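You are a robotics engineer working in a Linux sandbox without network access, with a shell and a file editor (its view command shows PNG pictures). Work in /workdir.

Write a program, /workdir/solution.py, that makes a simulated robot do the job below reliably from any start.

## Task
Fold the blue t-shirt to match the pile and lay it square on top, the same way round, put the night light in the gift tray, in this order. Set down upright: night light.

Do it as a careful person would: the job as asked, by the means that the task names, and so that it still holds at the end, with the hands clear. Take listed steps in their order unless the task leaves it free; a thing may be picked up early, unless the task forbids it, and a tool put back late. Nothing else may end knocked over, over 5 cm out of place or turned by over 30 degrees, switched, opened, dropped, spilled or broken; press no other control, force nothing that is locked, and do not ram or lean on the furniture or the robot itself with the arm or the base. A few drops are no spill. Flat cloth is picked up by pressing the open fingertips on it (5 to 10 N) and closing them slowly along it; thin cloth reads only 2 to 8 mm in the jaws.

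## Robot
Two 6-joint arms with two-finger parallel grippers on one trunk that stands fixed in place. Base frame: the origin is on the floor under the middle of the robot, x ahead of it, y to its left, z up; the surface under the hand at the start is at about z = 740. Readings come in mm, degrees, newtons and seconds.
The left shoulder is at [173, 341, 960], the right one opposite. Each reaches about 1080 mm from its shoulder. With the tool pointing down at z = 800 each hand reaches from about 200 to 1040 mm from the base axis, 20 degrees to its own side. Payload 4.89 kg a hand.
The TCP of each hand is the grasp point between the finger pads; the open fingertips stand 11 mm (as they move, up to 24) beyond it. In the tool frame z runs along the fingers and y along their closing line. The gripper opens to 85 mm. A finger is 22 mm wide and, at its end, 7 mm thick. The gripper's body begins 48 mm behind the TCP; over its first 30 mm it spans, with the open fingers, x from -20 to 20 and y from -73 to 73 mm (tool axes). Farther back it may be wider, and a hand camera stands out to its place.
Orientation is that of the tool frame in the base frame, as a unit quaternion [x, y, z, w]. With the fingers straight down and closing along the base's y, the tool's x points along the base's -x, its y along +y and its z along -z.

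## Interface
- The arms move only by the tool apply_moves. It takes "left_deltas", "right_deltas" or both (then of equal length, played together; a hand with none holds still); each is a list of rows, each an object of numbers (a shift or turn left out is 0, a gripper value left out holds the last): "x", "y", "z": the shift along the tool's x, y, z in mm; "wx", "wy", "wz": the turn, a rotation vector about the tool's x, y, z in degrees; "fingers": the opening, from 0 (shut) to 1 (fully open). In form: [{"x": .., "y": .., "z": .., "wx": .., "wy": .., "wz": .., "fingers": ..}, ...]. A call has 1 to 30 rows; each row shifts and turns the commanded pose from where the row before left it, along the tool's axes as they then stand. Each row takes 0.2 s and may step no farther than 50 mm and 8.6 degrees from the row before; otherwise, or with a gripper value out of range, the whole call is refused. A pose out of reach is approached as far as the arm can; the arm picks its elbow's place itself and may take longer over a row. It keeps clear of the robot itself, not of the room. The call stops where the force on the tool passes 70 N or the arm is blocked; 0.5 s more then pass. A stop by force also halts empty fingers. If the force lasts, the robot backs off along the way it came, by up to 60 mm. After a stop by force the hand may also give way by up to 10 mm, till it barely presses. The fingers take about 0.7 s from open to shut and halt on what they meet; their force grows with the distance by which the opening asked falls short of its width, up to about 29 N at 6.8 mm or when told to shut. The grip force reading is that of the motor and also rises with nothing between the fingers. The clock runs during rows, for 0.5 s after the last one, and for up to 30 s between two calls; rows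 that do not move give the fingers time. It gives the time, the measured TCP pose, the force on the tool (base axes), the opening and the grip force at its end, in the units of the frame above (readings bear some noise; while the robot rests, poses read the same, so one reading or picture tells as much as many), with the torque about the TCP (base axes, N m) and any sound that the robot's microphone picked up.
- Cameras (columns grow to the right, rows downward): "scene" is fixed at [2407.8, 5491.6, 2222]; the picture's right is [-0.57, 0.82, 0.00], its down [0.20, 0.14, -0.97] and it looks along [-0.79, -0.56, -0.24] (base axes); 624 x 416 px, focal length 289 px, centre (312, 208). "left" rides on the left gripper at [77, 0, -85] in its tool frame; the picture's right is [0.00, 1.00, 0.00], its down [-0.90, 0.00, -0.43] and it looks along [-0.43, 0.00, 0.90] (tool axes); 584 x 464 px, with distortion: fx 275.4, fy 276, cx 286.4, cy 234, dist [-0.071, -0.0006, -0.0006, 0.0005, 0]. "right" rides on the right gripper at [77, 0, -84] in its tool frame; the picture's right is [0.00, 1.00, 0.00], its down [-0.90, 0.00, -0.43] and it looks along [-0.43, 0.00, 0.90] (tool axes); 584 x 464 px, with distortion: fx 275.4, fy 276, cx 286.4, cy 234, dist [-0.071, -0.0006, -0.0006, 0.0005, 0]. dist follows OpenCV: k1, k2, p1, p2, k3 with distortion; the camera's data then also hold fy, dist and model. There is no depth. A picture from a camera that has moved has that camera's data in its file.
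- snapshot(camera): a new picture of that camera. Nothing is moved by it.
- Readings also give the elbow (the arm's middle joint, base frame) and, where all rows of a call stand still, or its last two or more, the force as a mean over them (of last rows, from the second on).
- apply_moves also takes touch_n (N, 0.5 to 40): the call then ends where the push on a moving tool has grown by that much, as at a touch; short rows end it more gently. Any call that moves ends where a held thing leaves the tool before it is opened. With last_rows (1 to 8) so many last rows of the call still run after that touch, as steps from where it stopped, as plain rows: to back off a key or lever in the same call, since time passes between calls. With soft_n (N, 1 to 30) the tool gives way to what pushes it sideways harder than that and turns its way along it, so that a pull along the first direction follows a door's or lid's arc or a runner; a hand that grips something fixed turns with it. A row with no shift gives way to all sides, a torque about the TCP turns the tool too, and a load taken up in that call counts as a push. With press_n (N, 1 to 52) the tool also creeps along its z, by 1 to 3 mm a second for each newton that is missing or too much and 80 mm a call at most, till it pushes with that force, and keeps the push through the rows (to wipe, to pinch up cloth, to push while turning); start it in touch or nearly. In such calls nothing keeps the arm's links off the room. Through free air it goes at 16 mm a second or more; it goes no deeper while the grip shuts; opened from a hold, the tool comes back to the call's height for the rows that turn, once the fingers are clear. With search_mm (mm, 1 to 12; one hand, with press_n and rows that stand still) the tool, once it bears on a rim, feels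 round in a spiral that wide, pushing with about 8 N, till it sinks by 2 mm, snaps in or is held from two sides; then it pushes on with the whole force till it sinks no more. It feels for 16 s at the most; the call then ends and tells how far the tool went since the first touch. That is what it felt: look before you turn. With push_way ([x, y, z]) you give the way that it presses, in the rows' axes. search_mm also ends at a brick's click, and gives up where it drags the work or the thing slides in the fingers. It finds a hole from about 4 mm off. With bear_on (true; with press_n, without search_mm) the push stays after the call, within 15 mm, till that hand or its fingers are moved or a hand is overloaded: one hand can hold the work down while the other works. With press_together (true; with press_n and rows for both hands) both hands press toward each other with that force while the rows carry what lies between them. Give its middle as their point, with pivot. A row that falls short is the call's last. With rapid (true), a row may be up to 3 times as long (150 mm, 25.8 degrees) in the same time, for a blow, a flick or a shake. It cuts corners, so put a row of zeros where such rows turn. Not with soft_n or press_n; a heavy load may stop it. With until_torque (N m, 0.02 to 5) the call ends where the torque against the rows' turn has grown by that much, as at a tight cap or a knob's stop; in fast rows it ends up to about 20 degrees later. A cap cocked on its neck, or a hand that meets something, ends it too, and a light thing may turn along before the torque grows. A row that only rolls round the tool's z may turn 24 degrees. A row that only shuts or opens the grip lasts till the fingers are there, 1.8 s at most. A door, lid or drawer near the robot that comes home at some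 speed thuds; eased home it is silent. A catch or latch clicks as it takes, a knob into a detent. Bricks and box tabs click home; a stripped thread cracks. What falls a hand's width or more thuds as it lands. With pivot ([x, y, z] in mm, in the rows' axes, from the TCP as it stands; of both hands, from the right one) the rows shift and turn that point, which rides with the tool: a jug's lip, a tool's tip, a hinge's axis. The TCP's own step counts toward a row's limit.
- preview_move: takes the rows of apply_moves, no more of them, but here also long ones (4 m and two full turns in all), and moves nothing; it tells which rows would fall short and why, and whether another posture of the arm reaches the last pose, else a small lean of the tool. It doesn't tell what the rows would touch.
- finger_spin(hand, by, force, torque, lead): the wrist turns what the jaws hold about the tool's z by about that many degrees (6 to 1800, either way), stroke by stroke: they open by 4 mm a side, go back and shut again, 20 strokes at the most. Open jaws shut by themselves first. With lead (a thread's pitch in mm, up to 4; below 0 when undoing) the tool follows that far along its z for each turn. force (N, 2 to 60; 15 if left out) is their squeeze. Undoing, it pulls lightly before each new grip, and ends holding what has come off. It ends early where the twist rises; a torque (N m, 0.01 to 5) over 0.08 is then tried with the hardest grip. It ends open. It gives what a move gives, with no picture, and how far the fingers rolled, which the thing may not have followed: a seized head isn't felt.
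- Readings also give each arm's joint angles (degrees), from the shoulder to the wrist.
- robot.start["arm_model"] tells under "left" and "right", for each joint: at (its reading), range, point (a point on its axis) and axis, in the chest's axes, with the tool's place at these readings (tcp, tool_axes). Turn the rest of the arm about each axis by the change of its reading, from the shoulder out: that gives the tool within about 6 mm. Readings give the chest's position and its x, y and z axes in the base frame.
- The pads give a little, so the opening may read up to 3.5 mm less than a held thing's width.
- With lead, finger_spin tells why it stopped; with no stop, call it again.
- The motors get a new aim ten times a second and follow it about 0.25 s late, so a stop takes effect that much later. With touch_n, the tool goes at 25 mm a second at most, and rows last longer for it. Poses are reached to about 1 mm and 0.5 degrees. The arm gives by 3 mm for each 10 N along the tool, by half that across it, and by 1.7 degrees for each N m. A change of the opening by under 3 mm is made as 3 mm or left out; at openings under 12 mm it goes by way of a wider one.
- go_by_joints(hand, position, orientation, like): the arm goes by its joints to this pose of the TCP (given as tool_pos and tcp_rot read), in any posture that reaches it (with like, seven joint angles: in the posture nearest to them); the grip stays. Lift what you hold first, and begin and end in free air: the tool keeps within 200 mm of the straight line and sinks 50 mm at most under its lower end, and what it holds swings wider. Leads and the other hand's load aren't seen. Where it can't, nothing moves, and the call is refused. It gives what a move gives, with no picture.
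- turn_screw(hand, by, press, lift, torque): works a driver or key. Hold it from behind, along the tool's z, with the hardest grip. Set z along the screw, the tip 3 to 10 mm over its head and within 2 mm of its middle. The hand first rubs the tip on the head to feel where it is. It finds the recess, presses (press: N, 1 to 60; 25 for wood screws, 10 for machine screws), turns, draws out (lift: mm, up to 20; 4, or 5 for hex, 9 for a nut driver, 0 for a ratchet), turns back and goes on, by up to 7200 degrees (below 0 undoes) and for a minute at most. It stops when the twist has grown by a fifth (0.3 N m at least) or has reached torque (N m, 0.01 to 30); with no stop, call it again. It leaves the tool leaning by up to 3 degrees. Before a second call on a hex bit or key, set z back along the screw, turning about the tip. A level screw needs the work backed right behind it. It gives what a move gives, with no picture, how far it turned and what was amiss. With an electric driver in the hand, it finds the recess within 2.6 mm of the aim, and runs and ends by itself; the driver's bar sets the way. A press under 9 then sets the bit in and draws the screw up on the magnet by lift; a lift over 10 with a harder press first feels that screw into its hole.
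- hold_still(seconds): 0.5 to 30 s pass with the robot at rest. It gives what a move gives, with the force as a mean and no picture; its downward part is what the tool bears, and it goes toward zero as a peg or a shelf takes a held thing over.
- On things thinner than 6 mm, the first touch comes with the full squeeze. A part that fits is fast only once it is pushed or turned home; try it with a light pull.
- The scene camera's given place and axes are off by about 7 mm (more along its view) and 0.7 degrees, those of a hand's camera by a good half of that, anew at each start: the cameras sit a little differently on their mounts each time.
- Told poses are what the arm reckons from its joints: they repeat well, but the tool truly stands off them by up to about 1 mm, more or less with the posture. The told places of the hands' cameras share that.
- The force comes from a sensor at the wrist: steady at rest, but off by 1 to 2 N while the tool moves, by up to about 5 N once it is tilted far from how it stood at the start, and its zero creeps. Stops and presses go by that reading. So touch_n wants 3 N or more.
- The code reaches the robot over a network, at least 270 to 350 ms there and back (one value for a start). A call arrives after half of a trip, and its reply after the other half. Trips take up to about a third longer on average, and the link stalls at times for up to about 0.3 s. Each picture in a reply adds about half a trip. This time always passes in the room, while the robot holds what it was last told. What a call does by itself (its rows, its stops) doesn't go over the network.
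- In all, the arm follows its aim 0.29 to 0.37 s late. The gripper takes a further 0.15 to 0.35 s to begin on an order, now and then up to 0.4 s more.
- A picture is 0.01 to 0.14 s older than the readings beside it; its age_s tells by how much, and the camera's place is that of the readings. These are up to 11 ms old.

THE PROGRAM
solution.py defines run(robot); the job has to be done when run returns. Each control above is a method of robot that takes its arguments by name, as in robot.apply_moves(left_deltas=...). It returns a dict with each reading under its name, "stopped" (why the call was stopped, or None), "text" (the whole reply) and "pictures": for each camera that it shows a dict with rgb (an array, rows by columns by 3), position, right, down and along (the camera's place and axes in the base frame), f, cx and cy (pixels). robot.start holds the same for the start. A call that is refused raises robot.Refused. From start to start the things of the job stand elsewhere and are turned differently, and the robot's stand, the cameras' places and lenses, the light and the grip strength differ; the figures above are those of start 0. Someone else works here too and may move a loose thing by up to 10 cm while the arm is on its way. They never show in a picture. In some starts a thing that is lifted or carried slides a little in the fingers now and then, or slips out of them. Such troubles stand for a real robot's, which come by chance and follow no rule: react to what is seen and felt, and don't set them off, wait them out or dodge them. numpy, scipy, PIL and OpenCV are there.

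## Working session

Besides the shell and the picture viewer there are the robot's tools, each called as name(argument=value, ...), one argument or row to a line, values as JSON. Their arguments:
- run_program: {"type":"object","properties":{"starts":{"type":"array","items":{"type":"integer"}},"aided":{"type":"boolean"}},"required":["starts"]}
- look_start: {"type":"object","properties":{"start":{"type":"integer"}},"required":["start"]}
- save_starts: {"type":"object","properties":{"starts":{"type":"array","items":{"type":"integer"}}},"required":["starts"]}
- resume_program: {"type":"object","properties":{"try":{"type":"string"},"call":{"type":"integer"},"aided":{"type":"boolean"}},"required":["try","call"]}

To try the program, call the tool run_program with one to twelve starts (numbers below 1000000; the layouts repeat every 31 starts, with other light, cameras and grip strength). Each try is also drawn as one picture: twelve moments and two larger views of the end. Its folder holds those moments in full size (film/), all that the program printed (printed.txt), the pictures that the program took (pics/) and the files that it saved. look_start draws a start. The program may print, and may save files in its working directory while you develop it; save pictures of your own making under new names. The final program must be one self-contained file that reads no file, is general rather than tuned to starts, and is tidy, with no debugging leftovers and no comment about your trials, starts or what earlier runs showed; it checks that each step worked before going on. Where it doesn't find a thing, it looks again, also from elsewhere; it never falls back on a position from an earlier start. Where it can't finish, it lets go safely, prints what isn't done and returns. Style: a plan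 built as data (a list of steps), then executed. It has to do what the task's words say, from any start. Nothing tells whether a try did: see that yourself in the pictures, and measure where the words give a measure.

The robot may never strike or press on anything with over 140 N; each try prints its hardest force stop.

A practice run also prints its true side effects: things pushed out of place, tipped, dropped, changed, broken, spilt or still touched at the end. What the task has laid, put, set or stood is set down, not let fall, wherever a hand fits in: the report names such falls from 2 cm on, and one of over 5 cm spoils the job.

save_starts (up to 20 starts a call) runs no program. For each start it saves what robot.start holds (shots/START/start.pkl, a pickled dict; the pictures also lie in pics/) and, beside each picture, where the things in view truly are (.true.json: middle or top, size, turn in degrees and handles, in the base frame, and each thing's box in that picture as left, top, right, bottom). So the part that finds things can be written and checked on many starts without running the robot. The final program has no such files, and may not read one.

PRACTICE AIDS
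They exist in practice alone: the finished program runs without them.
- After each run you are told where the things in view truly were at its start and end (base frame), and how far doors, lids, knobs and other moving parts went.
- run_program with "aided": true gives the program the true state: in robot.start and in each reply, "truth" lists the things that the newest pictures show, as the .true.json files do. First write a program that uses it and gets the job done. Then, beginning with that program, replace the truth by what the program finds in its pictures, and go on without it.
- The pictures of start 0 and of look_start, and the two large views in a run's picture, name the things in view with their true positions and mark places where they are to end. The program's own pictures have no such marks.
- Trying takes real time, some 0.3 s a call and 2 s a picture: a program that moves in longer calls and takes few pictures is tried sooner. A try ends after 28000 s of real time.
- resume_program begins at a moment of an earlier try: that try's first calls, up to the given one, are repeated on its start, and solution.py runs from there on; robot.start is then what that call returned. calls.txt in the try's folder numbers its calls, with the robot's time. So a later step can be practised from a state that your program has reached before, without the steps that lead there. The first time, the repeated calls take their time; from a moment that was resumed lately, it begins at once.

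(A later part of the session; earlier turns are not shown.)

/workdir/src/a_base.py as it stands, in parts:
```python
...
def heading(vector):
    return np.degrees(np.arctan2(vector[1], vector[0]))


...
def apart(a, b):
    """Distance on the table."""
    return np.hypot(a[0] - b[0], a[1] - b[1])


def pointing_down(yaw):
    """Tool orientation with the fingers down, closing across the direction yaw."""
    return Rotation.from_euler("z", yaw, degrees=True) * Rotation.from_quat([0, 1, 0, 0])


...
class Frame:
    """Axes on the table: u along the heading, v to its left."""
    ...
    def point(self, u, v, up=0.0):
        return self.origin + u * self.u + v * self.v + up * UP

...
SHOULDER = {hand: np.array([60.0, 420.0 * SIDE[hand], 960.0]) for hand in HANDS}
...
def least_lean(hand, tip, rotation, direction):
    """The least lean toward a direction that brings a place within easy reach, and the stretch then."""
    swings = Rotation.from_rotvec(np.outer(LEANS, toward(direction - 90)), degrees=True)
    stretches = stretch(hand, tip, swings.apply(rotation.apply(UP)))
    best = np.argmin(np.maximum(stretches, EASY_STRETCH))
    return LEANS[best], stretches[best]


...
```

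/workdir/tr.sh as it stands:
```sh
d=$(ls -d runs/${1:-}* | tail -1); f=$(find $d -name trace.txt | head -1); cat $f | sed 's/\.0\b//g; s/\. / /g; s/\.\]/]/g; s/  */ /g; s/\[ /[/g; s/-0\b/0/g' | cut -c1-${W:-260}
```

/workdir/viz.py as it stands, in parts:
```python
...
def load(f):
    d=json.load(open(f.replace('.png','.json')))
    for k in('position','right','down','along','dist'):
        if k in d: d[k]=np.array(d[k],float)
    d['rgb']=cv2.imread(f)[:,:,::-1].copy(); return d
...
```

View /workdir/runs/018_start3/film.png

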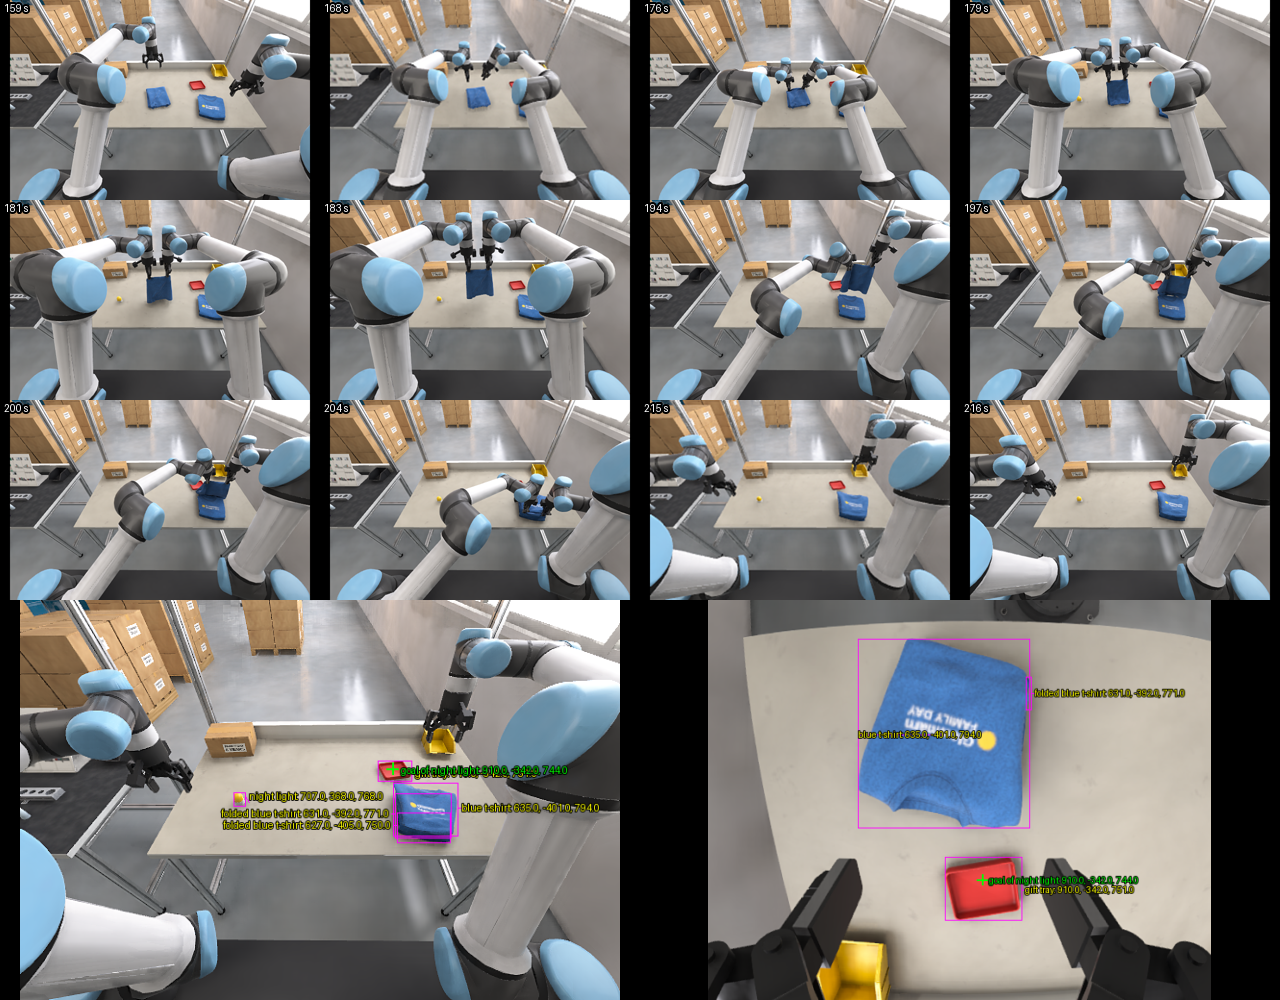

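```bash
cd /workdir; cat tab.py; python3 tab.py
```

```text
import json,pickle,numpy as np,sys,glob
for s in sorted(int(p.split('/')[1]) for p in glob.glob('shots/*')):
    T=json.load(open(f'shots/{s}/pics/000_right.true.json'))['things']
    d=pickle.load(open(f'shots/{s}/start.pkl','rb'))
    print('---',s,'L',d['left_tool_pos'],'R',d['right_tool_pos'],d['right_tcp_rot'],'f',d['pictures']['right']['f'],d['pictures']['right']['dist'][0], d['chest position'])
    for t in T:
        if t['name']=='blue t-shirt':
            c=np.array(t['own_corners']);n=np.array(t['neck']);h=(c[0]+c[1])/2
            print(' shirt hem',h,'w %.0f'%np.linalg.norm(c[0]-c[1]),'len %.0f'%np.linalg.norm(n-h),'span %.0f'%np.linalg.norm(c[2]-c[3]),'yaw %.1f'%np.degrees(np.arctan2(*(n-h)[1::-1])),'neck',n)
        else: print(' ',t['name'],t.get('centre',t.get('top')),t['size'],t['yaw'],t.get('foot_top_z'))
--- 0 L [383.9, 650.5, 972.4] R [549.2, -111.2, 1069.3] [0.0, 1.0, 0.001, 0.0] f 275.4 -0.071 [0.0, -0.1, 960.0]
 shirt hem [467.5  79.5 742.5] w 365 len 484 span 548 yaw 0.5 neck [951.  84. 742.]
  night light [779.0, 488.0, 768.0] [40.0, 40.0, 56.0] -94.0 [740.0, 796.0]
  works tray [816.0, -315.0, 744.0] [122.0, 102.0] -102.0 None
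  folded blue t-shirt [588.0, -352.0, 771.0] [215.0, 244.0, 21.0] -92.0 [761.0, 781.0]
  folded blue t-shirt [585.0, -362.0, 750.0] [215.0, 244.0, 21.0] -95.0 [738.0, 762.0]
--- 1 L [537.1, 159.7, 1030.5] R [567.1, -335.7, 1032.1] [0.0, 1.0, 0.0, 0.0] f 275.4 -0.071 [-0.0, -0.0, 960.0]
 shirt hem [527.5 -52.5 742. ] w 365 len 484 span 549 yaw 1.2 neck [1011.  -42.  742.]
  night light [810.0, 433.0, 768.0] [40.0, 40.0, 56.0] 26.0 [740.0, 796.0]
  works tray [937.0, -509.0, 744.0] [122.0, 102.0] -96.0 None
  folded blue t-shirt [641.0, -539.0, 771.0] [215.0, 244.0, 21.0] -92.0 [761.0, 781.0]
  folded blue t-shirt [639.0, -550.0, 750.0] [215.0, 244.0, 21.0] -94.0 [738.0, 762.0]
--- 2 L [620.7, 322.5, 1042.8] R [698.4, -313.0, 1051.6] [0.0, 1.0, 0.0, 0.0] f 275.4 -0.071 [0.2, 0.1, 959.8]
 shirt hem [425.5  27.5 742. ] w 365 len 484 span 549 yaw 1.2 neck [909.  38. 742.]
  night light [786.0, 386.0, 768.0] [40.0, 40.0, 56.0] -89.0 [740.0, 796.0]
  works tray [848.0, -423.0, 744.0] [122.0, 102.0] -58.0 None
  folded blue t-shirt [579.0, -359.0, 771.0] [215.0, 244.0, 21.0] -78.0 [761.0, 781.0]
  gift tray [848.0, -423.0, 751.0] [130.0, 110.0, 22.0] -58.0 [740.0, 762.0]
--- 3 L [526.3, 193.1, 987.9] R [499.7, -254.4, 1066.5] [-0.001, 1.0, 0.001, 0.0] f 275.4 -0.071 [0.3, 0.2, 960.0]
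 shirt hem [491.  61. 742.] w 364 len 484 span 549 yaw -2.8 neck [974.  37. 742.]
  night light [707.0, 368.0, 768.0] [40.0, 40.0, 56.0] 87.0 [740.0, 796.0]
  works tray [910.0, -342.0, 744.0] [122.0, 102.0] -80.0 None
  folded blue t-shirt [637.0, -393.0, 771.0] [215.0, 244.0, 21.0] -101.0 [761.0, 781.0]
  folded blue t-shirt [633.0, -406.0, 750.0] [215.0, 244.0, 21.0] -104.0 [738.0, 762.0]
--- 4 L [704.9, 261.8, 1007.0] R [673.9, -241.1, 1051.0] [0.0, 1.0, 0.0, 0.0] f 275.4 -0.071 [-0.1, -0.1, 959.8]
 shirt hem [474.5  22.  742. ] w 364 len 484 span 548 yaw 2.3 neck [958.  41. 742.]
  night light [689.0, 375.0, 768.0] [40.0, 40.0, 56.0] 62.0 [740.0, 796.0]
  works tray [928.0, -358.0, 744.0] [122.0, 102.0] -86.0 None
  folded blue t-shirt [644.0, -423.0, 771.0] [215.0, 244.0, 21.0] -87.0 [761.0, 781.0]
  folded blue t-shirt [643.0, -430.0, 750.0] [215.0, 244.0, 21.0] -90.0 [738.0, 762.0]
  gift tray [928.0, -358.0, 751.0] [130.0, 110.0, 22.0] -86.0 [740.0, 762.0]
--- 5 L [550.9, 102.6, 1006.6] R [658.7, -330.8, 1038.3] [0.0, 1.0, 0.0, -0.001] f 275.4 -0.071 [0.2, 0.1, 959.9]
 shirt hem [551.5 -94.  742. ] w 364 len 484 span 550 yaw -2.6 neck [1035. -116.  742.]
  night light [704.0, 344.0, 768.0] [40.0, 40.0, 56.0] 112.0 [740.0, 796.0]
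  works tray [915.0, -491.0, 744.0] [122.0, 102.0] -104.0 None
  folded blue t-shirt [669.0, -496.0, 771.0] [215.0, 244.0, 21.0] -85.0 [761.0, 781.0]
  folded blue t-shirt [671.0, -501.0, 750.0] [215.0, 244.0, 21.0] -87.0 [738.0, 762.0]
  gift tray [915.0, -491.0, 751.0] [130.0, 110.0, 22.0] -104.0 [740.0, 762.0]
--- 6 L [636.0, 222.0, 1068.5] R [681.6, -392.5, 995.1] [0.0, 1.0, -0.001, 0.001] f 275.4 -0.071 [-0.2, 0.0, 960.0]
 shirt hem [ 463.5 -103.   742. ] w 364 len 484 span 548 yaw -1.7 neck [ 947. -117.  742.]
  night light [575.0, 305.0, 768.0] [40.0, 40.0, 56.0] -136.0 [740.0, 796.0]
  works tray [915.0, -491.0, 744.0] [122.0, 102.0] -114.0 None
  folded blue t-shirt [567.0, -495.0, 771.0] [215.0, 244.0, 21.0] -91.0 [761.0, 781.0]
  gift tray [915.0, -491.0, 751.0] [130.0, 110.0, 22.0] -114.0 [740.0, 762.0]
--- 7 L [642.1, 300.5, 1067.2] R [641.8, -180.7, 1063.5] [0.0, 1.0, 0.0, 0.001] f 275.4 -0.071 [0.0, -0.2, 959.9]
 shirt hem [419.5  26.  742. ] w 365 len 484 span 549 yaw 3.3 neck [903.  54. 742.]
  night light [782.0, 382.0, 768.0] [40.0, 40.0, 56.0] -63.0 [740.0, 796.0]
  works tray [892.0, -349.0, 744.0] [122.0, 102.0] -95.0 None
  folded blue t-shirt [600.0, -375.0, 771.0] [215.0, 244.0, 21.0] -88.0 [761.0, 781.0]
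  folded blue t-shirt [598.0, -383.0, 750.0] [215.0, 244.0, 21.0] -91.0 [738.0, 762.0]
  gift tray [892.0, -349.0, 751.0] [130.0, 110.0, 22.0] -95.0 [740.0, 762.0]
--- 8 L [394.8, 623.7, 990.2] R [701.6, -338.9, 987.9] [0.0, 1.0, 0.0, 0.0] f 275.4 -0.071 [-0.1, 0.2, 960.1]
 shirt hem [511.   11.5 742. ] w 365 len 484 span 549 yaw 2.0 neck [995.  28. 742.]
  night light [833.0, 391.0, 768.0] [40.0, 40.0, 56.0] -78.0 [740.0, 796.0]
  works tray [903.0, -353.0, 744.0] [122.0, 102.0] -109.0 None
  folded blue t-shirt [642.0, -418.0, 771.0] [215.0, 244.0, 21.0] -92.0 [761.0, 781.0]
  folded blue t-shirt [639.0, -428.0, 750.0] [215.0, 244.0, 21.0] -95.0 [738.0, 762.0]
  gift tray [903.0, -353.0, 751.0] [130.0, 110.0, 22.0] -109.0 [740.0, 762.0]
--- 9 L [528.1, 188.3, 1059.2] R [535.3, -165.9, 1026.8] [0.0, 1.0, -0.001, 0.001] f 275.4 -0.071 [0.1, -0.1, 960.0]
 shirt hem [454.5  45.  742. ] w 364 len 484 span 548 yaw 1.8 neck [938.  60. 742.]
  night light [652.0, 459.0, 768.0] [40.0, 40.0, 56.0] 1.0 [740.0, 796.0]
  works tray [832.0, -439.0, 744.0] [122.0, 102.0] -107.0 None
  folded blue t-shirt [600.0, -412.0, 771.0] [215.0, 244.0, 21.0] -89.0 [761.0, 781.0]
  folded blue t-shirt [597.0, -420.0, 750.0] [215.0, 244.0, 21.0] -91.0 [738.0, 762.0]
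--- 10 L [563.5, 197.3, 1059.1] R [681.9, -321.0, 996.6] [0.0, 1.0, 0.0, 0.001] f 275.4 -0.071 [0.1, -0.1, 960.0]
 shirt hem [469.5 -84.  742. ] w 364 len 484 span 548 yaw 2.3 neck [953. -65. 742.]
  night light [829.0, 359.0, 768.0] [40.0, 40.0, 56.0] -75.0 [740.0, 796.0]
  works tray [940.0, -431.0, 744.0] [122.0, 102.0] -76.0 None
  folded blue t-shirt [638.0, -433.0, 771.0] [215.0, 244.0, 21.0] -80.0 [761.0, 781.0]
  folded blue t-shirt [640.0, -435.0, 750.0] [215.0, 244.0, 21.0] -83.0 [738.0, 762.0]
  gift tray [940.0, -431.0, 751.0] [130.0, 110.0, 22.0] -76.0 [740.0, 762.0]
--- 11 L [577.5, 265.7, 1010.3] R [620.7, -268.0, 1009.8] [0.0, 1.0, 0.0, 0.0] f 275.4 -0.071 [0.0, -0.1, 959.9]
 shirt hem [429.5 -26.5 742. ] w 364 len 483 span 549 yaw 4.9 neck [911.  15. 742.]
  night light [731.0, 354.0, 768.0] [40.0, 40.0, 56.0] 180.0 [740.0, 796.0]
  folded blue t-shirt [584.0, -461.0, 771.0] [215.0, 244.0, 21.0] -92.0 [761.0, 781.0]
  folded blue t-shirt [581.0, -471.0, 750.0] [215.0, 244.0, 21.0] -94.0 [738.0, 762.0]
  gift tray [865.0, -432.0, 751.0] [130.0, 110.0, 22.0] -85.0 [740.0, 762.0]
--- 12 L [428.2, 549.4, 1116.0] R [482.0, -360.2, 981.0] [0.0, 1.0, -0.001, 0.001] f 275.4 -0.071 [-0.0, -0.2, 960.0]
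 shirt hem [ 530.5 -130.   742. ] w 364 len 484 span 549 yaw 2.3 neck [1014. -111.  742.]
  works tray [881.0, -533.0, 744.0] [122.0, 102.0] -71.0 None
  folded blue t-shirt [615.0, -566.0, 771.0] [215.0, 244.0, 21.0] -90.0 [761.0, 781.0]
  folded blue t-shirt [613.0, -575.0, 750.0] [215.0, 244.0, 21.0] -92.0 [738.0, 762.0]
--- 13 L [524.4, 197.5, 1058.0] R [577.1, -342.3, 1020.9] [0.0, 1.0, 0.0, 0.0] f 275.4 -0.071 [0.0, -0.1, 960.0]
 shirt hem [471.  -34.5 742.5] w 366 len 483 span 546 yaw 3.5 neck [953.  -5. 742.]
  night light [854.0, 271.0, 768.0] [40.0, 40.0, 56.0] 152.0 [740.0, 796.0]
  works tray [880.0, -491.0, 744.0] [122.0, 102.0] -70.0 None
  folded blue t-shirt [639.0, -472.0, 771.0] [215.0, 244.0, 21.0] -94.0 [761.0, 781.0]
  folded blue t-shirt [636.0, -484.0, 750.0] [215.0, 244.0, 21.0] -97.0 [738.0, 762.0]
  gift tray [880.0, -491.0, 751.0] [130.0, 110.0, 22.0] -70.0 [740.0, 762.0]
--- 14 L [652.1, 329.0, 1013.0] R [696.4, -338.1, 973.7] [0.0, 1.0, 0.0, 0.0] f 275.4 -0.071 [-0.1, -0.1, 960.1]
 shirt hem [486.5 -17.5 742. ] w 364 len 484 span 549 yaw 5.3 neck [968.  27. 742.]
  night light [725.0, 463.0, 768.0] [40.0, 40.0, 56.0] 36.0 [740.0, 796.0]
  works tray [877.0, -459.0, 744.0] [122.0, 102.0] -110.0 None
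  folded blue t-shirt [639.0, -487.0, 771.0] [215.0, 244.0, 21.0] -87.0 [761.0, 781.0]
  folded blue t-shirt [638.0, -494.0, 750.0] [215.0, 244.0, 21.0] -90.0 [738.0, 762.0]
  gift tray [877.0, -459.0, 751.0] [130.0, 110.0, 22.0] -110.0 [740.0, 762.0]
--- 15 L [410.5, 587.0, 981.0] R [616.4, -320.7, 1012.0] [0.0, 1.0, 0.0, 0.0] f 275.4 -0.071 [0.0, -0.1, 959.9]
 shirt hem [447.5  15.5 742. ] w 365 len 484 span 548 yaw 1.7 neck [931.  30. 742.]
  night light [900.0, 300.0, 768.0] [40.0, 40.0, 56.0] 151.0 [740.0, 796.0]
  works tray [793.0, -500.0, 744.0] [122.0, 102.0] -77.0 None
  folded blue t-shirt [566.0, -401.0, 771.0] [215.0, 244.0, 21.0] -91.0 [761.0, 781.0]
  folded blue t-shirt [564.0, -410.0, 750.0] [215.0, 244.0, 21.0] -94.0 [738.0, 762.0]
  gift tray [793.0, -500.0, 751.0] [130.0, 110.0, 22.0] -77.0 [740.0, 762.0]
```

```bash
cd /workdir; cat dry2.py; cat x2.py; cat x1.py
```

```text
"""kinematic dry run with a crude renderer"""
import sys,os,json,pickle,viz
src=open('solution.py').read().replace("open('trace.txt','w')","open('tmp/drytrace.txt','w')"); exec(src)
class Fake:
    class Refused(Exception): pass
    def __init__(s,L):
        s.L=L; s.start={k:v for k,v in L['start'].items() if k!='pictures'}; s.st=dict(s.start); s.t=0; s.stage=0; s.held=None; s.worst=[1e9,0]; s.calls=0
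    def apply_moves(s,**k):
        s.calls+=1
        for h in HANDS:
            rows=k.get(h+'_deltas') or []
            assert len(rows)<=30
            p=np.array(s.st[h+'_tool_pos']); R=Rotation.from_quat(s.st[h+'_tcp_rot'])
            for r in rows:
                d=np.array([r.get(a,0) for a in 'xyz']); w=np.array([r.get('w'+a,0) for a in 'xyz'])
                assert np.linalg.norm(d)<=50 and (np.linalg.norm(w)<=8.6 or (abs(w[:2]).max()==0 and abs(w[2])<=24)),(d,w)
                p=p+R.apply(d); R=R*Rotation.from_rotvec(w,degrees=True)
                if 'fingers' in r:
                    tip=p+R.apply(UP*TIP)
                    s.st[h+'_grip_width']=max(r['fingers']*85,3)
                    if r['fingers']==0 and apart(tip,s.L['light'])<15: s.held=h; s.st[h+'_grip_width']=40
                    elif s.held==h: s.held=None
            if 'press_n' in k and rows: p=p-UP*(p+R.apply(UP*TIP)-740)[2]
            s.st[h+'_tool_pos']=p; s.st[h+'_tcp_rot']=R.as_quat()
            if s.held==h: s.L['light']=at_height(p+R.apply(UP*TIP),776)
        s.t+=.2*max(len(k.get(h+'_deltas') or []) for h in HANDS)+1
        s.st.update(time_s=s.t,stopped=None); return dict(s.st)
    def snapshot(s,camera):
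        if camera=='scene': return
        h=camera; p=np.array(s.st[h+'_tool_pos']); R=Rotation.from_quat(s.st[h+'_tcp_rot']); L=s.L
        c=dict(position=p+R.apply([77,0,-85]),right=R.apply([0,1,0]),down=R.apply(unit(np.array([-.9,0,-.43]))),along=R.apply(unit(np.array([-.43,0,.9]))),f=275.4,fy=276,cx=286.4,cy=234,dist=np.zeros(5))
        U,V=np.meshgrid(np.arange(584),np.arange(464)); W=((U-286.4)/275.4)[...,None]*c['right']+((V-234)/276)[...,None]*c['down']+c['along']
        im=np.zeros((464,584,3),'u1')+np.array([190,180,165],'u1')
        def poly(F,pts,z,col):
            P=F.local(c['position']+W*((z-c['position'][2])/np.minimum(W[...,2:],-1e-3)))
            m=np.zeros((1400,1400),'u1'); cv2.fillPoly(m,[np.round(np.array(pts)+700).astype('i4')],1)
            im[cv2.remap(m,(P[...,0]+700).astype('f4'),(P[...,1]+700).astype('f4'),0)>0]=col
        rect=lambda a,b:[(a/2,b/2),(a/2,-b/2),(-a/2,-b/2),(-a/2,b/2)]
        op=[(0,182),(295,182),(283,220),(386,274),(452,145),(498,57),(484,0)]; fo=[(0,107),(470,107),(498,57),(484,0)]
        B=(77,125,184)
        if s.stage<3: poly(L['shirt'],(op if s.stage<2 else fo)+[(u,-v) for u,v in (op if s.stage<1 else fo)[::-1]],743,B)
        elif s.stage==3: poly(s.pack,rect(242,214),754,B)
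        poly(L['pile'],rect(240,215),762,B); poly(L['tray'],rect(130,110),760,(200,40,40))
        poly(Frame(L['light'],0),[(20*np.cos(a),20*np.sin(a)) for a in np.arange(0,6.3,.2)],776,(240,210,50))
        im[400:]=20
        c['rgb']=im; return dict(pictures={h:c})
def layout(n):
    T=[]
    for c in ('left','right','scene'): T+=json.load(open(f'shots/{n%16}/pics/000_{c}.true.json'))['things']
    g=lambda k:[t for t in T if t['name']==k][0]
    sh=g('blue t-shirt'); c=np.array(sh['own_corners']); o=at_height((c[0]+c[1])/2,740); p=g('folded blue t-shirt'); t=g('works tray')
    L=dict(shirt=Frame(o,heading(np.array(sh['neck'])-o)),pile=Frame(np.array(p['centre']),p['yaw']+90),tray=Frame(np.array(t['top']),t['yaw']),light=np.array(g('night light')['centre']) if n%16!=12 else np.array([800.,300,768]),start=pickle.load(open(f'shots/{n%16}/start.pkl','rb')))
    if n>=16:
        r=np.random.default_rng(n); d=np.array([r.uniform(-25,25),r.uniform(-35,35),0])
        for k in('shirt','pile','tray'): L[k]=Frame(L[k].origin+d+np.array([*r.uniform(-10,10,2),0]),L[k].heading+r.uniform(-5,5))
        L['light']=L['light']+d
    return L
level_of=lambda *a:775.
collar_end=lambda v,b:1 if abs(wrap(b.frame.heading))<90 else -1
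fit_mounts=lambda *a:({h:np.zeros(6) for h in HANDS},1)
_perform=perform
def perform(job,step):
    F=job.robot; chk=step.check
    def check(job,*a):
        if step.act is fold_side: F.stage=1 if a[0]<0 else 2
        if step.act in(fold_in_half,turn_pack): F.stage=3; F.pack=job.pack.frame
        if step.act is lay_on_pile: F.stage=4
        if chk: chk(job,*a)
    return _perform(job,Step(step.name,step.act,check,step.arguments))
ATTEMPTS=1
_gap=gap_between_arms
def gap_between_arms(p):
    g=_gap(p); R.worst[0]=min(R.worst[0],g); return g
for n in map(int,sys.argv[1:]):
    R=Fake(layout(n)); print(n,end=' ',flush=True); t=_time.time(); run(R); print('     gap %.0f t %.0f calls %d cpu %.0f'%(R.worst[0],R.t,R.calls,_time.time()-t))
PLAN[:]=[PLAN[0]]+PLAN[2:7]
_mv=Arms.move
def _move(self,ways,**k):
    n=len(next(iter(ways.values())))
    if _inspect.stack()[1].function=='lay_on_pile' and n>1:
        for i in range(n):
            _mv(self,{h:w[i:i+1] for h,w in ways.items()},**k); self.robot.snapshot(camera='scene')
    else: return _mv(self,ways,**k)
Arms.move=_move
_cp=check_pile
def _chk(job): _cp(job); side_views(job,job.pile.frame.origin)
PLAN[-1].check=_chk
def run(robot):
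    job=Job(robot); arms=job.arms
    job.mounts={'left':np.array([-.3,-.3,0,2.9,2.6,-2.3]),'right':np.array([0,.4,-.1,-.6,-6.5,-1.2])}
    job.pile=Box(Frame(np.array([665.6,-496.2,774]),4.6),239.8,217.2)
    job.pack=pack=Box(Frame(np.array([737.2,-105.9,754]),-175.3),256.8,215)
    edge = Frame(at_height(pack.frame.point(pack.length / 2-12, 0), TABLE), wrap(pack.frame.heading + 180))
    half_span, hang, bite = pack.width / 2 - 30, pack.length - 35, 42.0
    spots = {hand: edge.point(bite, SIDE[hand] * half_span) for hand in HANDS}
    global edge_offset; edge_offset=lambda *a: 42
    pinch(job, spots, edge.u, dict.fromkeys(HANDS, bite), opening=54, force=8, clearance=12)
    trace_photo(job,HANDS)
    upright = dict.fromkeys(HANDS, 0)
    clear = job.pile.frame.origin[2] - TABLE + hang + 45
    arms.move(hanging_ways(edge, [(55, 50), (110, 160), (175, hang + 15), (185, clear)], half_span, upright), step=35)
    arms.move(hanging_ways(job.pile.frame, [(-128, hang + 45)], half_span, upright), step=35)
    trace_photo(job,HANDS)
    start, end = -122, 85
    stations = [(start, hang - 8), (start + 25, hang - 30), (start + 55, hang - 55), ((start + end) / 2 + 35, hang / 2 - 20), (end, 26)]
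    arms.move(hanging_ways(job.pile.frame, stations, half_span, upright), step=25)
    trace_photo(job,HANDS)
    arms.set_jaws(HANDS,30)
    arms.rise(HANDS,900)
    arms.park()
    check_pile(job); side_views(job,job.pile.frame.origin); print(job.flaws)
```

```bash
cd /workdir; cat > t5.py <<'E'
exec(open('src/a_base.py').read())
P={0:(588,-352,-2),1:(641,-539,-2),2:(579,-359,12),3:(637,-393,-11),4:(644,-423,3),5:(669,-496,5),6:(567,-495,-1),7:(600,-375,2),8:(642,-418,-2),9:(600,-412,1),10:(638,-433,10),11:(584,-461,-2),12:(615,-566,0),13:(639,-472,-4),14:(639,-487,3),15:(566,-401,-1),'w':(670,-570,-10)}
for k,(x,y,h) in P.items():
    F=Frame(np.array([x,y,780.]),h); o=[]
    for u,v,z in((92,92,15),(70,92,15),(60,92,60)):
        t=F.point(u,v,z); rot=pointing_down(h)
        o.append('%4.0f rad %2.0f %3.0f  side %2.0f %3.0f'%(apart(t,SHOULDER['left']),*least_lean('left',t,rot,heading(t-SHOULDER['left'])),*least_lean('left',t,rot,h-90)))
    print('%2s'%k,' | '.join(o))
E
python3 t5.py
```

```text
 0  925 rad  7 788  side 10 788 |  910 rad  4 787  side  5 788 |  903 rad  4 786  side  5 788
 1 1102 rad 61 820  side 57 861 | 1088 rad 61 806  side 57 845 | 1082 rad 63 794  side 59 834
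 2  893 rad  0 789  side  0 789 |  882 rad  0 778  side  0 778 |  877 rad  0 781  side  0 781
 3 1008 rad 27 789  side 60 795 |  991 rad 22 790  side 42 789 |  983 rad 21 790  side 38 789
 4 1004 rad 26 788  side 35 788 |  990 rad 22 789  side 29 788 |  984 rad 22 786  side 28 788
 5 1071 rad 57 790  side 57 821 | 1058 rad 46 789  side 58 806 | 1052 rad 43 788  side 60 796
 6 1020 rad 31 788  side 41 789 | 1007 rad 27 788  side 34 790 | 1001 rad 26 788  side 33 788
 7  941 rad 11 786  side 14 787 |  927 rad  7 790  side 10 787 |  921 rad  7 790  side  9 790
 8 1010 rad 28 787  side 42 790 |  995 rad 23 790  side 34 788 |  988 rad 23 787  side 32 788
 9  971 rad 17 790  side 23 788 |  957 rad 14 789  side 18 789 |  951 rad 14 788  side 18 788
10  991 rad 23 787  side 27 788 |  980 rad 20 787  side 23 788 |  975 rad 20 786  side 23 787
11 1006 rad 26 790  side 36 789 |  992 rad 23 787  side 30 789 |  985 rad 22 788  side 29 788
12 1104 rad 61 822  side 58 855 | 1091 rad 61 809  side 58 840 | 1085 rad 63 797  side 60 830
13 1053 rad 43 790  side 58 819 | 1038 rad 37 788  side 58 802 | 1031 rad 35 788  side 60 791
14 1049 rad 41 789  side 57 801 | 1036 rad 36 789  side 50 790 | 1030 rad 34 790  side 45 789
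15  945 rad 11 790  side 15 789 |  931 rad  8 789  side 11 788 |  925 rad  8 789  side 11 787
 w 1162 rad 61 881  side 58 938 | 1146 rad 61 865  side 58 920 | 1139 rad 63 852  side 60 909
```

```bash
cd /workdir; bash tr.sh 015 | head -30; echo; bash tr.sh 014 | grep -n "pinch\|TRUTH\|==\|folded" | cut -c1-250 | head -50
```

```text
 176.9 r 335 park<pinch | R [480 -430 1021] F[0 0 0] w85.3 g0 
 180.5 r 337 pinch<<module> | L [631 -37 859] F[0 0 0] w54.5 g0 | R [643 -192 858] F[0 0 0] w54 g0 
 edge errors [0, 0]
 183.2 r 342 pinch<<module> | L [630 -37 752] F[0 0 0] w54.5 g0 | R [642 -192 752] F[0 1 0] w54 g0 
 185.2 r 353 pinch<<module> | L [631 -37 744] F[0 1 5] w54.5 g0 | R [643 -191 744] F[-1 0 5] w54.5 g1 {'press_n': 8} 
 187.6 r 373 pinch<<module> | L [655 -36 747] F[-3 0 9] w4.8 g21 | R [668 -189 748] F[-2 0 9] w7.1 g6 {'press_n': 8} 
 191.8 r 408 <module><_run_code | L [800 -23 1039] F[0 1 0] w4.8 g21 | R [813 -178 1038] F[0 0 -1] w4.3 g33 
 195.8 r 424 <module><_run_code | L [532 -430 1042] F[0 0 -1] w4.8 g21 | R [546 -584 1042] F[0 0 0] w4.3 g33 
 202.5 r 463 <module><_run_code | L [744 -411 800] F[-2 0 -1] w4.8 g21 | R [756 -566 801] F[-2 1 1] w4.3 g33 
 205.2 r 482 set_jaws<<module> | L [745 -411 800] F[-1 0 0] w29.5 g0 | R [756 -566 801] F[-1 0 0] w30.4 g0 
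 206.8 r 493 rise<<module> | L [744 -411 899] F[-2 0 -1] w29.5 g0 | R [756 -566 900] F[0 1 0] w30.4 g0 
 211.8 r 499 park<<module> | L [481 429 1021] F[0 0 0] w85.3 g0 | R [480 -430 1019] F[0 1 -1] w84.8 g0 
 214.1 r 500 look<find | R [721 -497 1040] F[0 1 1] w84.8 g0 
 on pile [-168 -131.2] [132.4 102.2] of 120 109
 TRUTH {'centre': [639, -530, 800], 'corners': [[789, -581, 788], [780, -404, 808], [522, -487, 809], [570, -621, 778]], 'top_z': 834, 'own_corners': [[764, -463, 806], [774, -540, 791], [618, -473, 809], [647, -559, 811]], 'lies_open': 0.28, 'neck': [655, -61
 ring 0.2 0.3
 219.2 r 504 side_views<<module> | R [667 -347 840] F[-1 -1 0] w84.8 g0 
 221.4 r 506 rise<side_views | R [667 -347 949] F[-1 -1 0] w84.8 g0 
 224.8 r 508 side_views<<module> | R [519 -493 932] F[0 -2 0] w84.8 g0 
 a hand fell short of its aim

1: == find the shirt and its pile
16: == make room round the shirt
23: == fold the right side in
27: 62.5 r 62 park<pinch | R [480 -430 1019] F[1 0 -1] w85.3 g0 
28: 67.9 r 66 pinch<fold_side | L [566 -270 860] F[0 0 0] w33.6 g0 | R [904 -375 859] F[0 1 0] w33.6 g0 
30: 70.6 r 71 pinch<fold_side | L [561 -269 749] F[0 0 1] w33.6 g0 | R [905 -375 749] F[0 0 -1] w33.6 g0 
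31: 72.6 r 77 pinch<fold_side | L [561 -270 742] F[0 0 8] w34 g0 | R [906 -375 742] F[-2 0 8] w34 g0 {'press_n': 7} 
32: 75 r 92 pinch<fold_side | L [561 -254 743] F[0 -2 6] w4.1 g7 | R [907 -360 743] F[1 -2 7] w3.6 g8 {'press_n': 7} 
39: TRUTH {'centre': [809, -77, 744], 'corners': [[1021, -215, 745], [947, 159, 742], [556, 82, 742], [546, -202, 742]], 'top_z': 759, 'own_corners': [[552, -139, 757], [556, 82, 742], [947, 159, 742], [932, -59, 757]], 'lies_open': 0.8, 'neck': [103
40: == fold the left side in
43: 95.8 r 140 park<pinch | R [480 -431 1020] F[1 0 0] w85.3 g0 
44: 99.4 r 142 pinch<fold_side | L [927 150 859] F[0 0 1] w34.4 g0 | R [573 75 858] F[0 1 0] w34.4 g0 
46: 102.1 r 146 pinch<fold_side | L [927 149 748] F[0 0 1] w34.4 g0 | R [575 75 748] F[0 0 0] w34.4 g0 
47: 104.1 r 152 pinch<fold_side | L [928 148 742] F[-2 -1 8] w34.9 g1 | R [576 76 742] F[-2 0 8] w34.9 g2 {'press_n': 7} 
48: 106.5 r 164 pinch<fold_side | L [928 133 743] F[0 2 8] w4.1 g8 | R [575 61 743] F[0 2 7] w2.8 g7 {'press_n': 7} 
55: TRUTH {'centre': [807, -106, 746], 'corners': [[1028, -20, 746], [555, 7, 753], [545, -199, 742], [1020, -212, 744]], 'top_z': 765, 'own_corners': [[552, -137, 757], [553, -45, 751], [922, -162, 765], [930, -70, 756]], 'lies_open': 0.55, 'neck': 
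56: == fold the shirt in half
59: 126.5 r 217 park<pinch | R [480 -431 1021] F[0 1 1] w85.3 g0 
60: 130.2 r 219 pinch<fold_in_half | L [556 -25 859] F[0 0 0] w34.4 g0 | R [550 -162 859] F[-1 0 0] w34.4 g0 
62: 132.9 r 223 pinch<fold_in_half | L [555 -26 755] F[0 0 1] w34.4 g0 | R [550 -163 754] F[0 0 0] w34.4 g0 
63: 134.9 r 231 pinch<fold_in_half | L [555 -26 744] F[0 1 5] w34.4 g0 | R [550 -163 744] F[-2 0 4] w34.4 g0 {'press_n': 7} 
64: 137.3 r 246 pinch<fold_in_half | L [570 -27 745] F[-2 0 7] w3.6 g10 | R [565 -163 745] F[-2 0 8] w4.1 g13 {'press_n': 7} 
70: folded shirt Box(([738.1, -105.7, 754 ]), heading=-3.7), length=252.3, width=217.2) fill 0.91
71: TRUTH {'centre': [728, -110, 751], 'corners': [[843, -6, 758], [621, -2, 749], [616, -207, 748], [841, -221, 744]], 'top_z': 785, 'own_corners': [[845, -148, 744], [848, -56, 750], [748, -170, 756], [759, -75, 755]], 'lies_open': 0.3, 'neck': [85
72: == turn the folded shirt round
74: folded shirt Box(([737.9, -105.8, 754 ]), heading=-3.8), length=252.4, width=217.5) fill 0.90
75: TRUTH {'centre': [728, -110, 751], 'corners': [[843, -6, 758], [621, -2, 749], [616, -207, 748], [841, -221, 744]], 'top_z': 785, 'own_corners': [[845, -148, 744], [848, -56, 750], [748, -170, 756], [759, -75, 755]], 'lies_open': 0.3, 'neck': [85
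81: folded shirt Box(([737.2, -106.1, 754 ]), heading=-175.3), length=256.5, width=215) fill 0.90
82: TRUTH {'centre': [751, -101, 751], 'corners': [[873, -192, 749], [847, 11, 748], [623, -9, 745], [653, -220, 754]], 'top_z': 783, 'own_corners': [[629, -81, 744], [641, -172, 748], [723, -45, 756], [726, -140, 754]], 'lies_open': 0.29, 'neck': [6
83: == lay the shirt on the pile
89: folded shirt Box(([737.2, -105.9, 754 ]), heading=-175.3), length=256.8, width=215) fill 0.90
90: TRUTH {'centre': [751, -101, 751], 'corners': [[873, -192, 749], [847, 11, 748], [623, -9, 745], [653, -220, 754]], 'top_z': 783, 'own_corners': [[629, -81, 744], [641, -172, 748], [723, -45, 756], [726, -140, 754]], 'lies_open': 0.29, 'neck': [6
91: 187.2 r 362 park<pinch | R [479 -430 1017] F[0 1 0] w85.3 g0 
92: 191 r 364 pinch<lay_on_pile | L [852 -13 859] F[0 0 0] w42.4 g0 | R [866 -180 858] F[-1 0 0] w41.6 g0 
94: 193.8 r 369 pinch<lay_on_pile | L [853 -15 752] F[-1 0 1] w42.8 g1 | R [864 -177 752] F[0 0 1] w41.6 g0 
95: 195.8 r 379 pinch<lay_on_pile | L [853 -15 747] F[0 1 6] w42.8 g1 | R [865 -177 747] F[0 0 6] w42 g1 {'press_n': 8} 
96: 198.2 r 393 pinch<lay_on_pile | L [835 -18 749] F[1 0 7] w3.6 g32 | R [846 -179 748] F[2 1 10] w6 g8 {'press_n': 8} 
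109: TRUTH {'centre': [663, -498, 791], 'corners': [[785, -612, 772], [770, -370, 785], [540, -406, 786], [558, -599, 790]], 'top_z': 811, 'own_corners': [[746, -364, 793], [746, -597, 761], [755, -494, 791], [721, -517, 792]], 'lies_open': 0.33, 'ne
111: == bring the night light within reach
133: == stand the night light in the tray
```

```bash
cd /workdir; python3 - <<'E'
import pickle
d=pickle.load(open('shots/3/start.pkl','rb'))
for h in('left','right'):
    m=d['arm_model'][h]
    print(h,[ (j['at'],j['range']) for j in (m['joints'] if isinstance(m,dict) and 'joints' in m else m)] if not isinstance(m,dict) or 'joints' in m else m)
E
cp src/d_cloth.py tmp/d_cloth_foldhold.py; cp solution.py tmp/sol_018.py
```

```text
left {'at': [10.96, 5.42, 0.0, 107.6, 113.01, 89.99, 10.95], 'range': [[-170.0, 170.0], [-95.0, 112.0], [0.0, 0.0], [2.0, 164.0], [-66.0, 273.0], [-170.0, 170.0], [-175.0, 175.0]], 'point': [[60.0, 420.0, 0.0], [33.8, 284.5, 0.0], [33.8, 284.5, 0.0], [98.1, 405.5, 423.1], [452.3, 336.9, 269.8], [428.1, 212.2, 269.8], [526.3, 193.2, 169.8]], 'axis': [[0.0, 0.0, -1.0], [0.1901, 0.9818, 0.0], [0.0, 0.0, 0.0], [0.1901, 0.9818, 0.0], [-0.1901, -0.9818, 0.0], [0.9818, -0.1901, -0.0001], [0.0002, 0.0001, 1.0]], 'slides': [False, False, False, False, False, False, False], 'tcp': [526.3, 193.2, 27.8], 'tool_axes': [[-1.0, 0.0002, 0.0002], [0.0002, 1.0, -0.0001], [-0.0002, -0.0001, -1.0]]}
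right {'at': [4.02, -4.68, 0.0, 105.73, 101.11, 89.88, 3.94], 'range': [[-170.0, 170.0], [-95.0, 112.0], [0.0, 0.0], [2.0, 164.0], [-66.0, 273.0], [-170.0, 170.0], [-175.0, 175.0]], 'point': [[60.0, -420.0, 0.0], [50.3, -282.3, 0.0], [50.3, -282.3, 0.0], [24.9, -415.4, 423.6], [408.7, -388.5, 348.5], [399.8, -261.8, 348.5], [499.7, -254.6, 248.6]], 'axis': [[0.0, 0.0, 1.0], [-0.07, 0.9975, 0.0], [0.0, 0.0, 0.0], [-0.07, 0.9975, 0.0], [0.07, -0.9975, 0.0], [-0.9975, -0.07, -0.001], [0.0008, 0.0022, -1.0]], 'slides': [False, False, False, False, False, False, False], 'tcp': [499.8, -254.3, 106.5], 'tool_axes': [[-1.0, -0.0013, -0.0008], [-0.0013, 1.0, 0.0022], [0.0008, 0.0022, -1.0]]}
```

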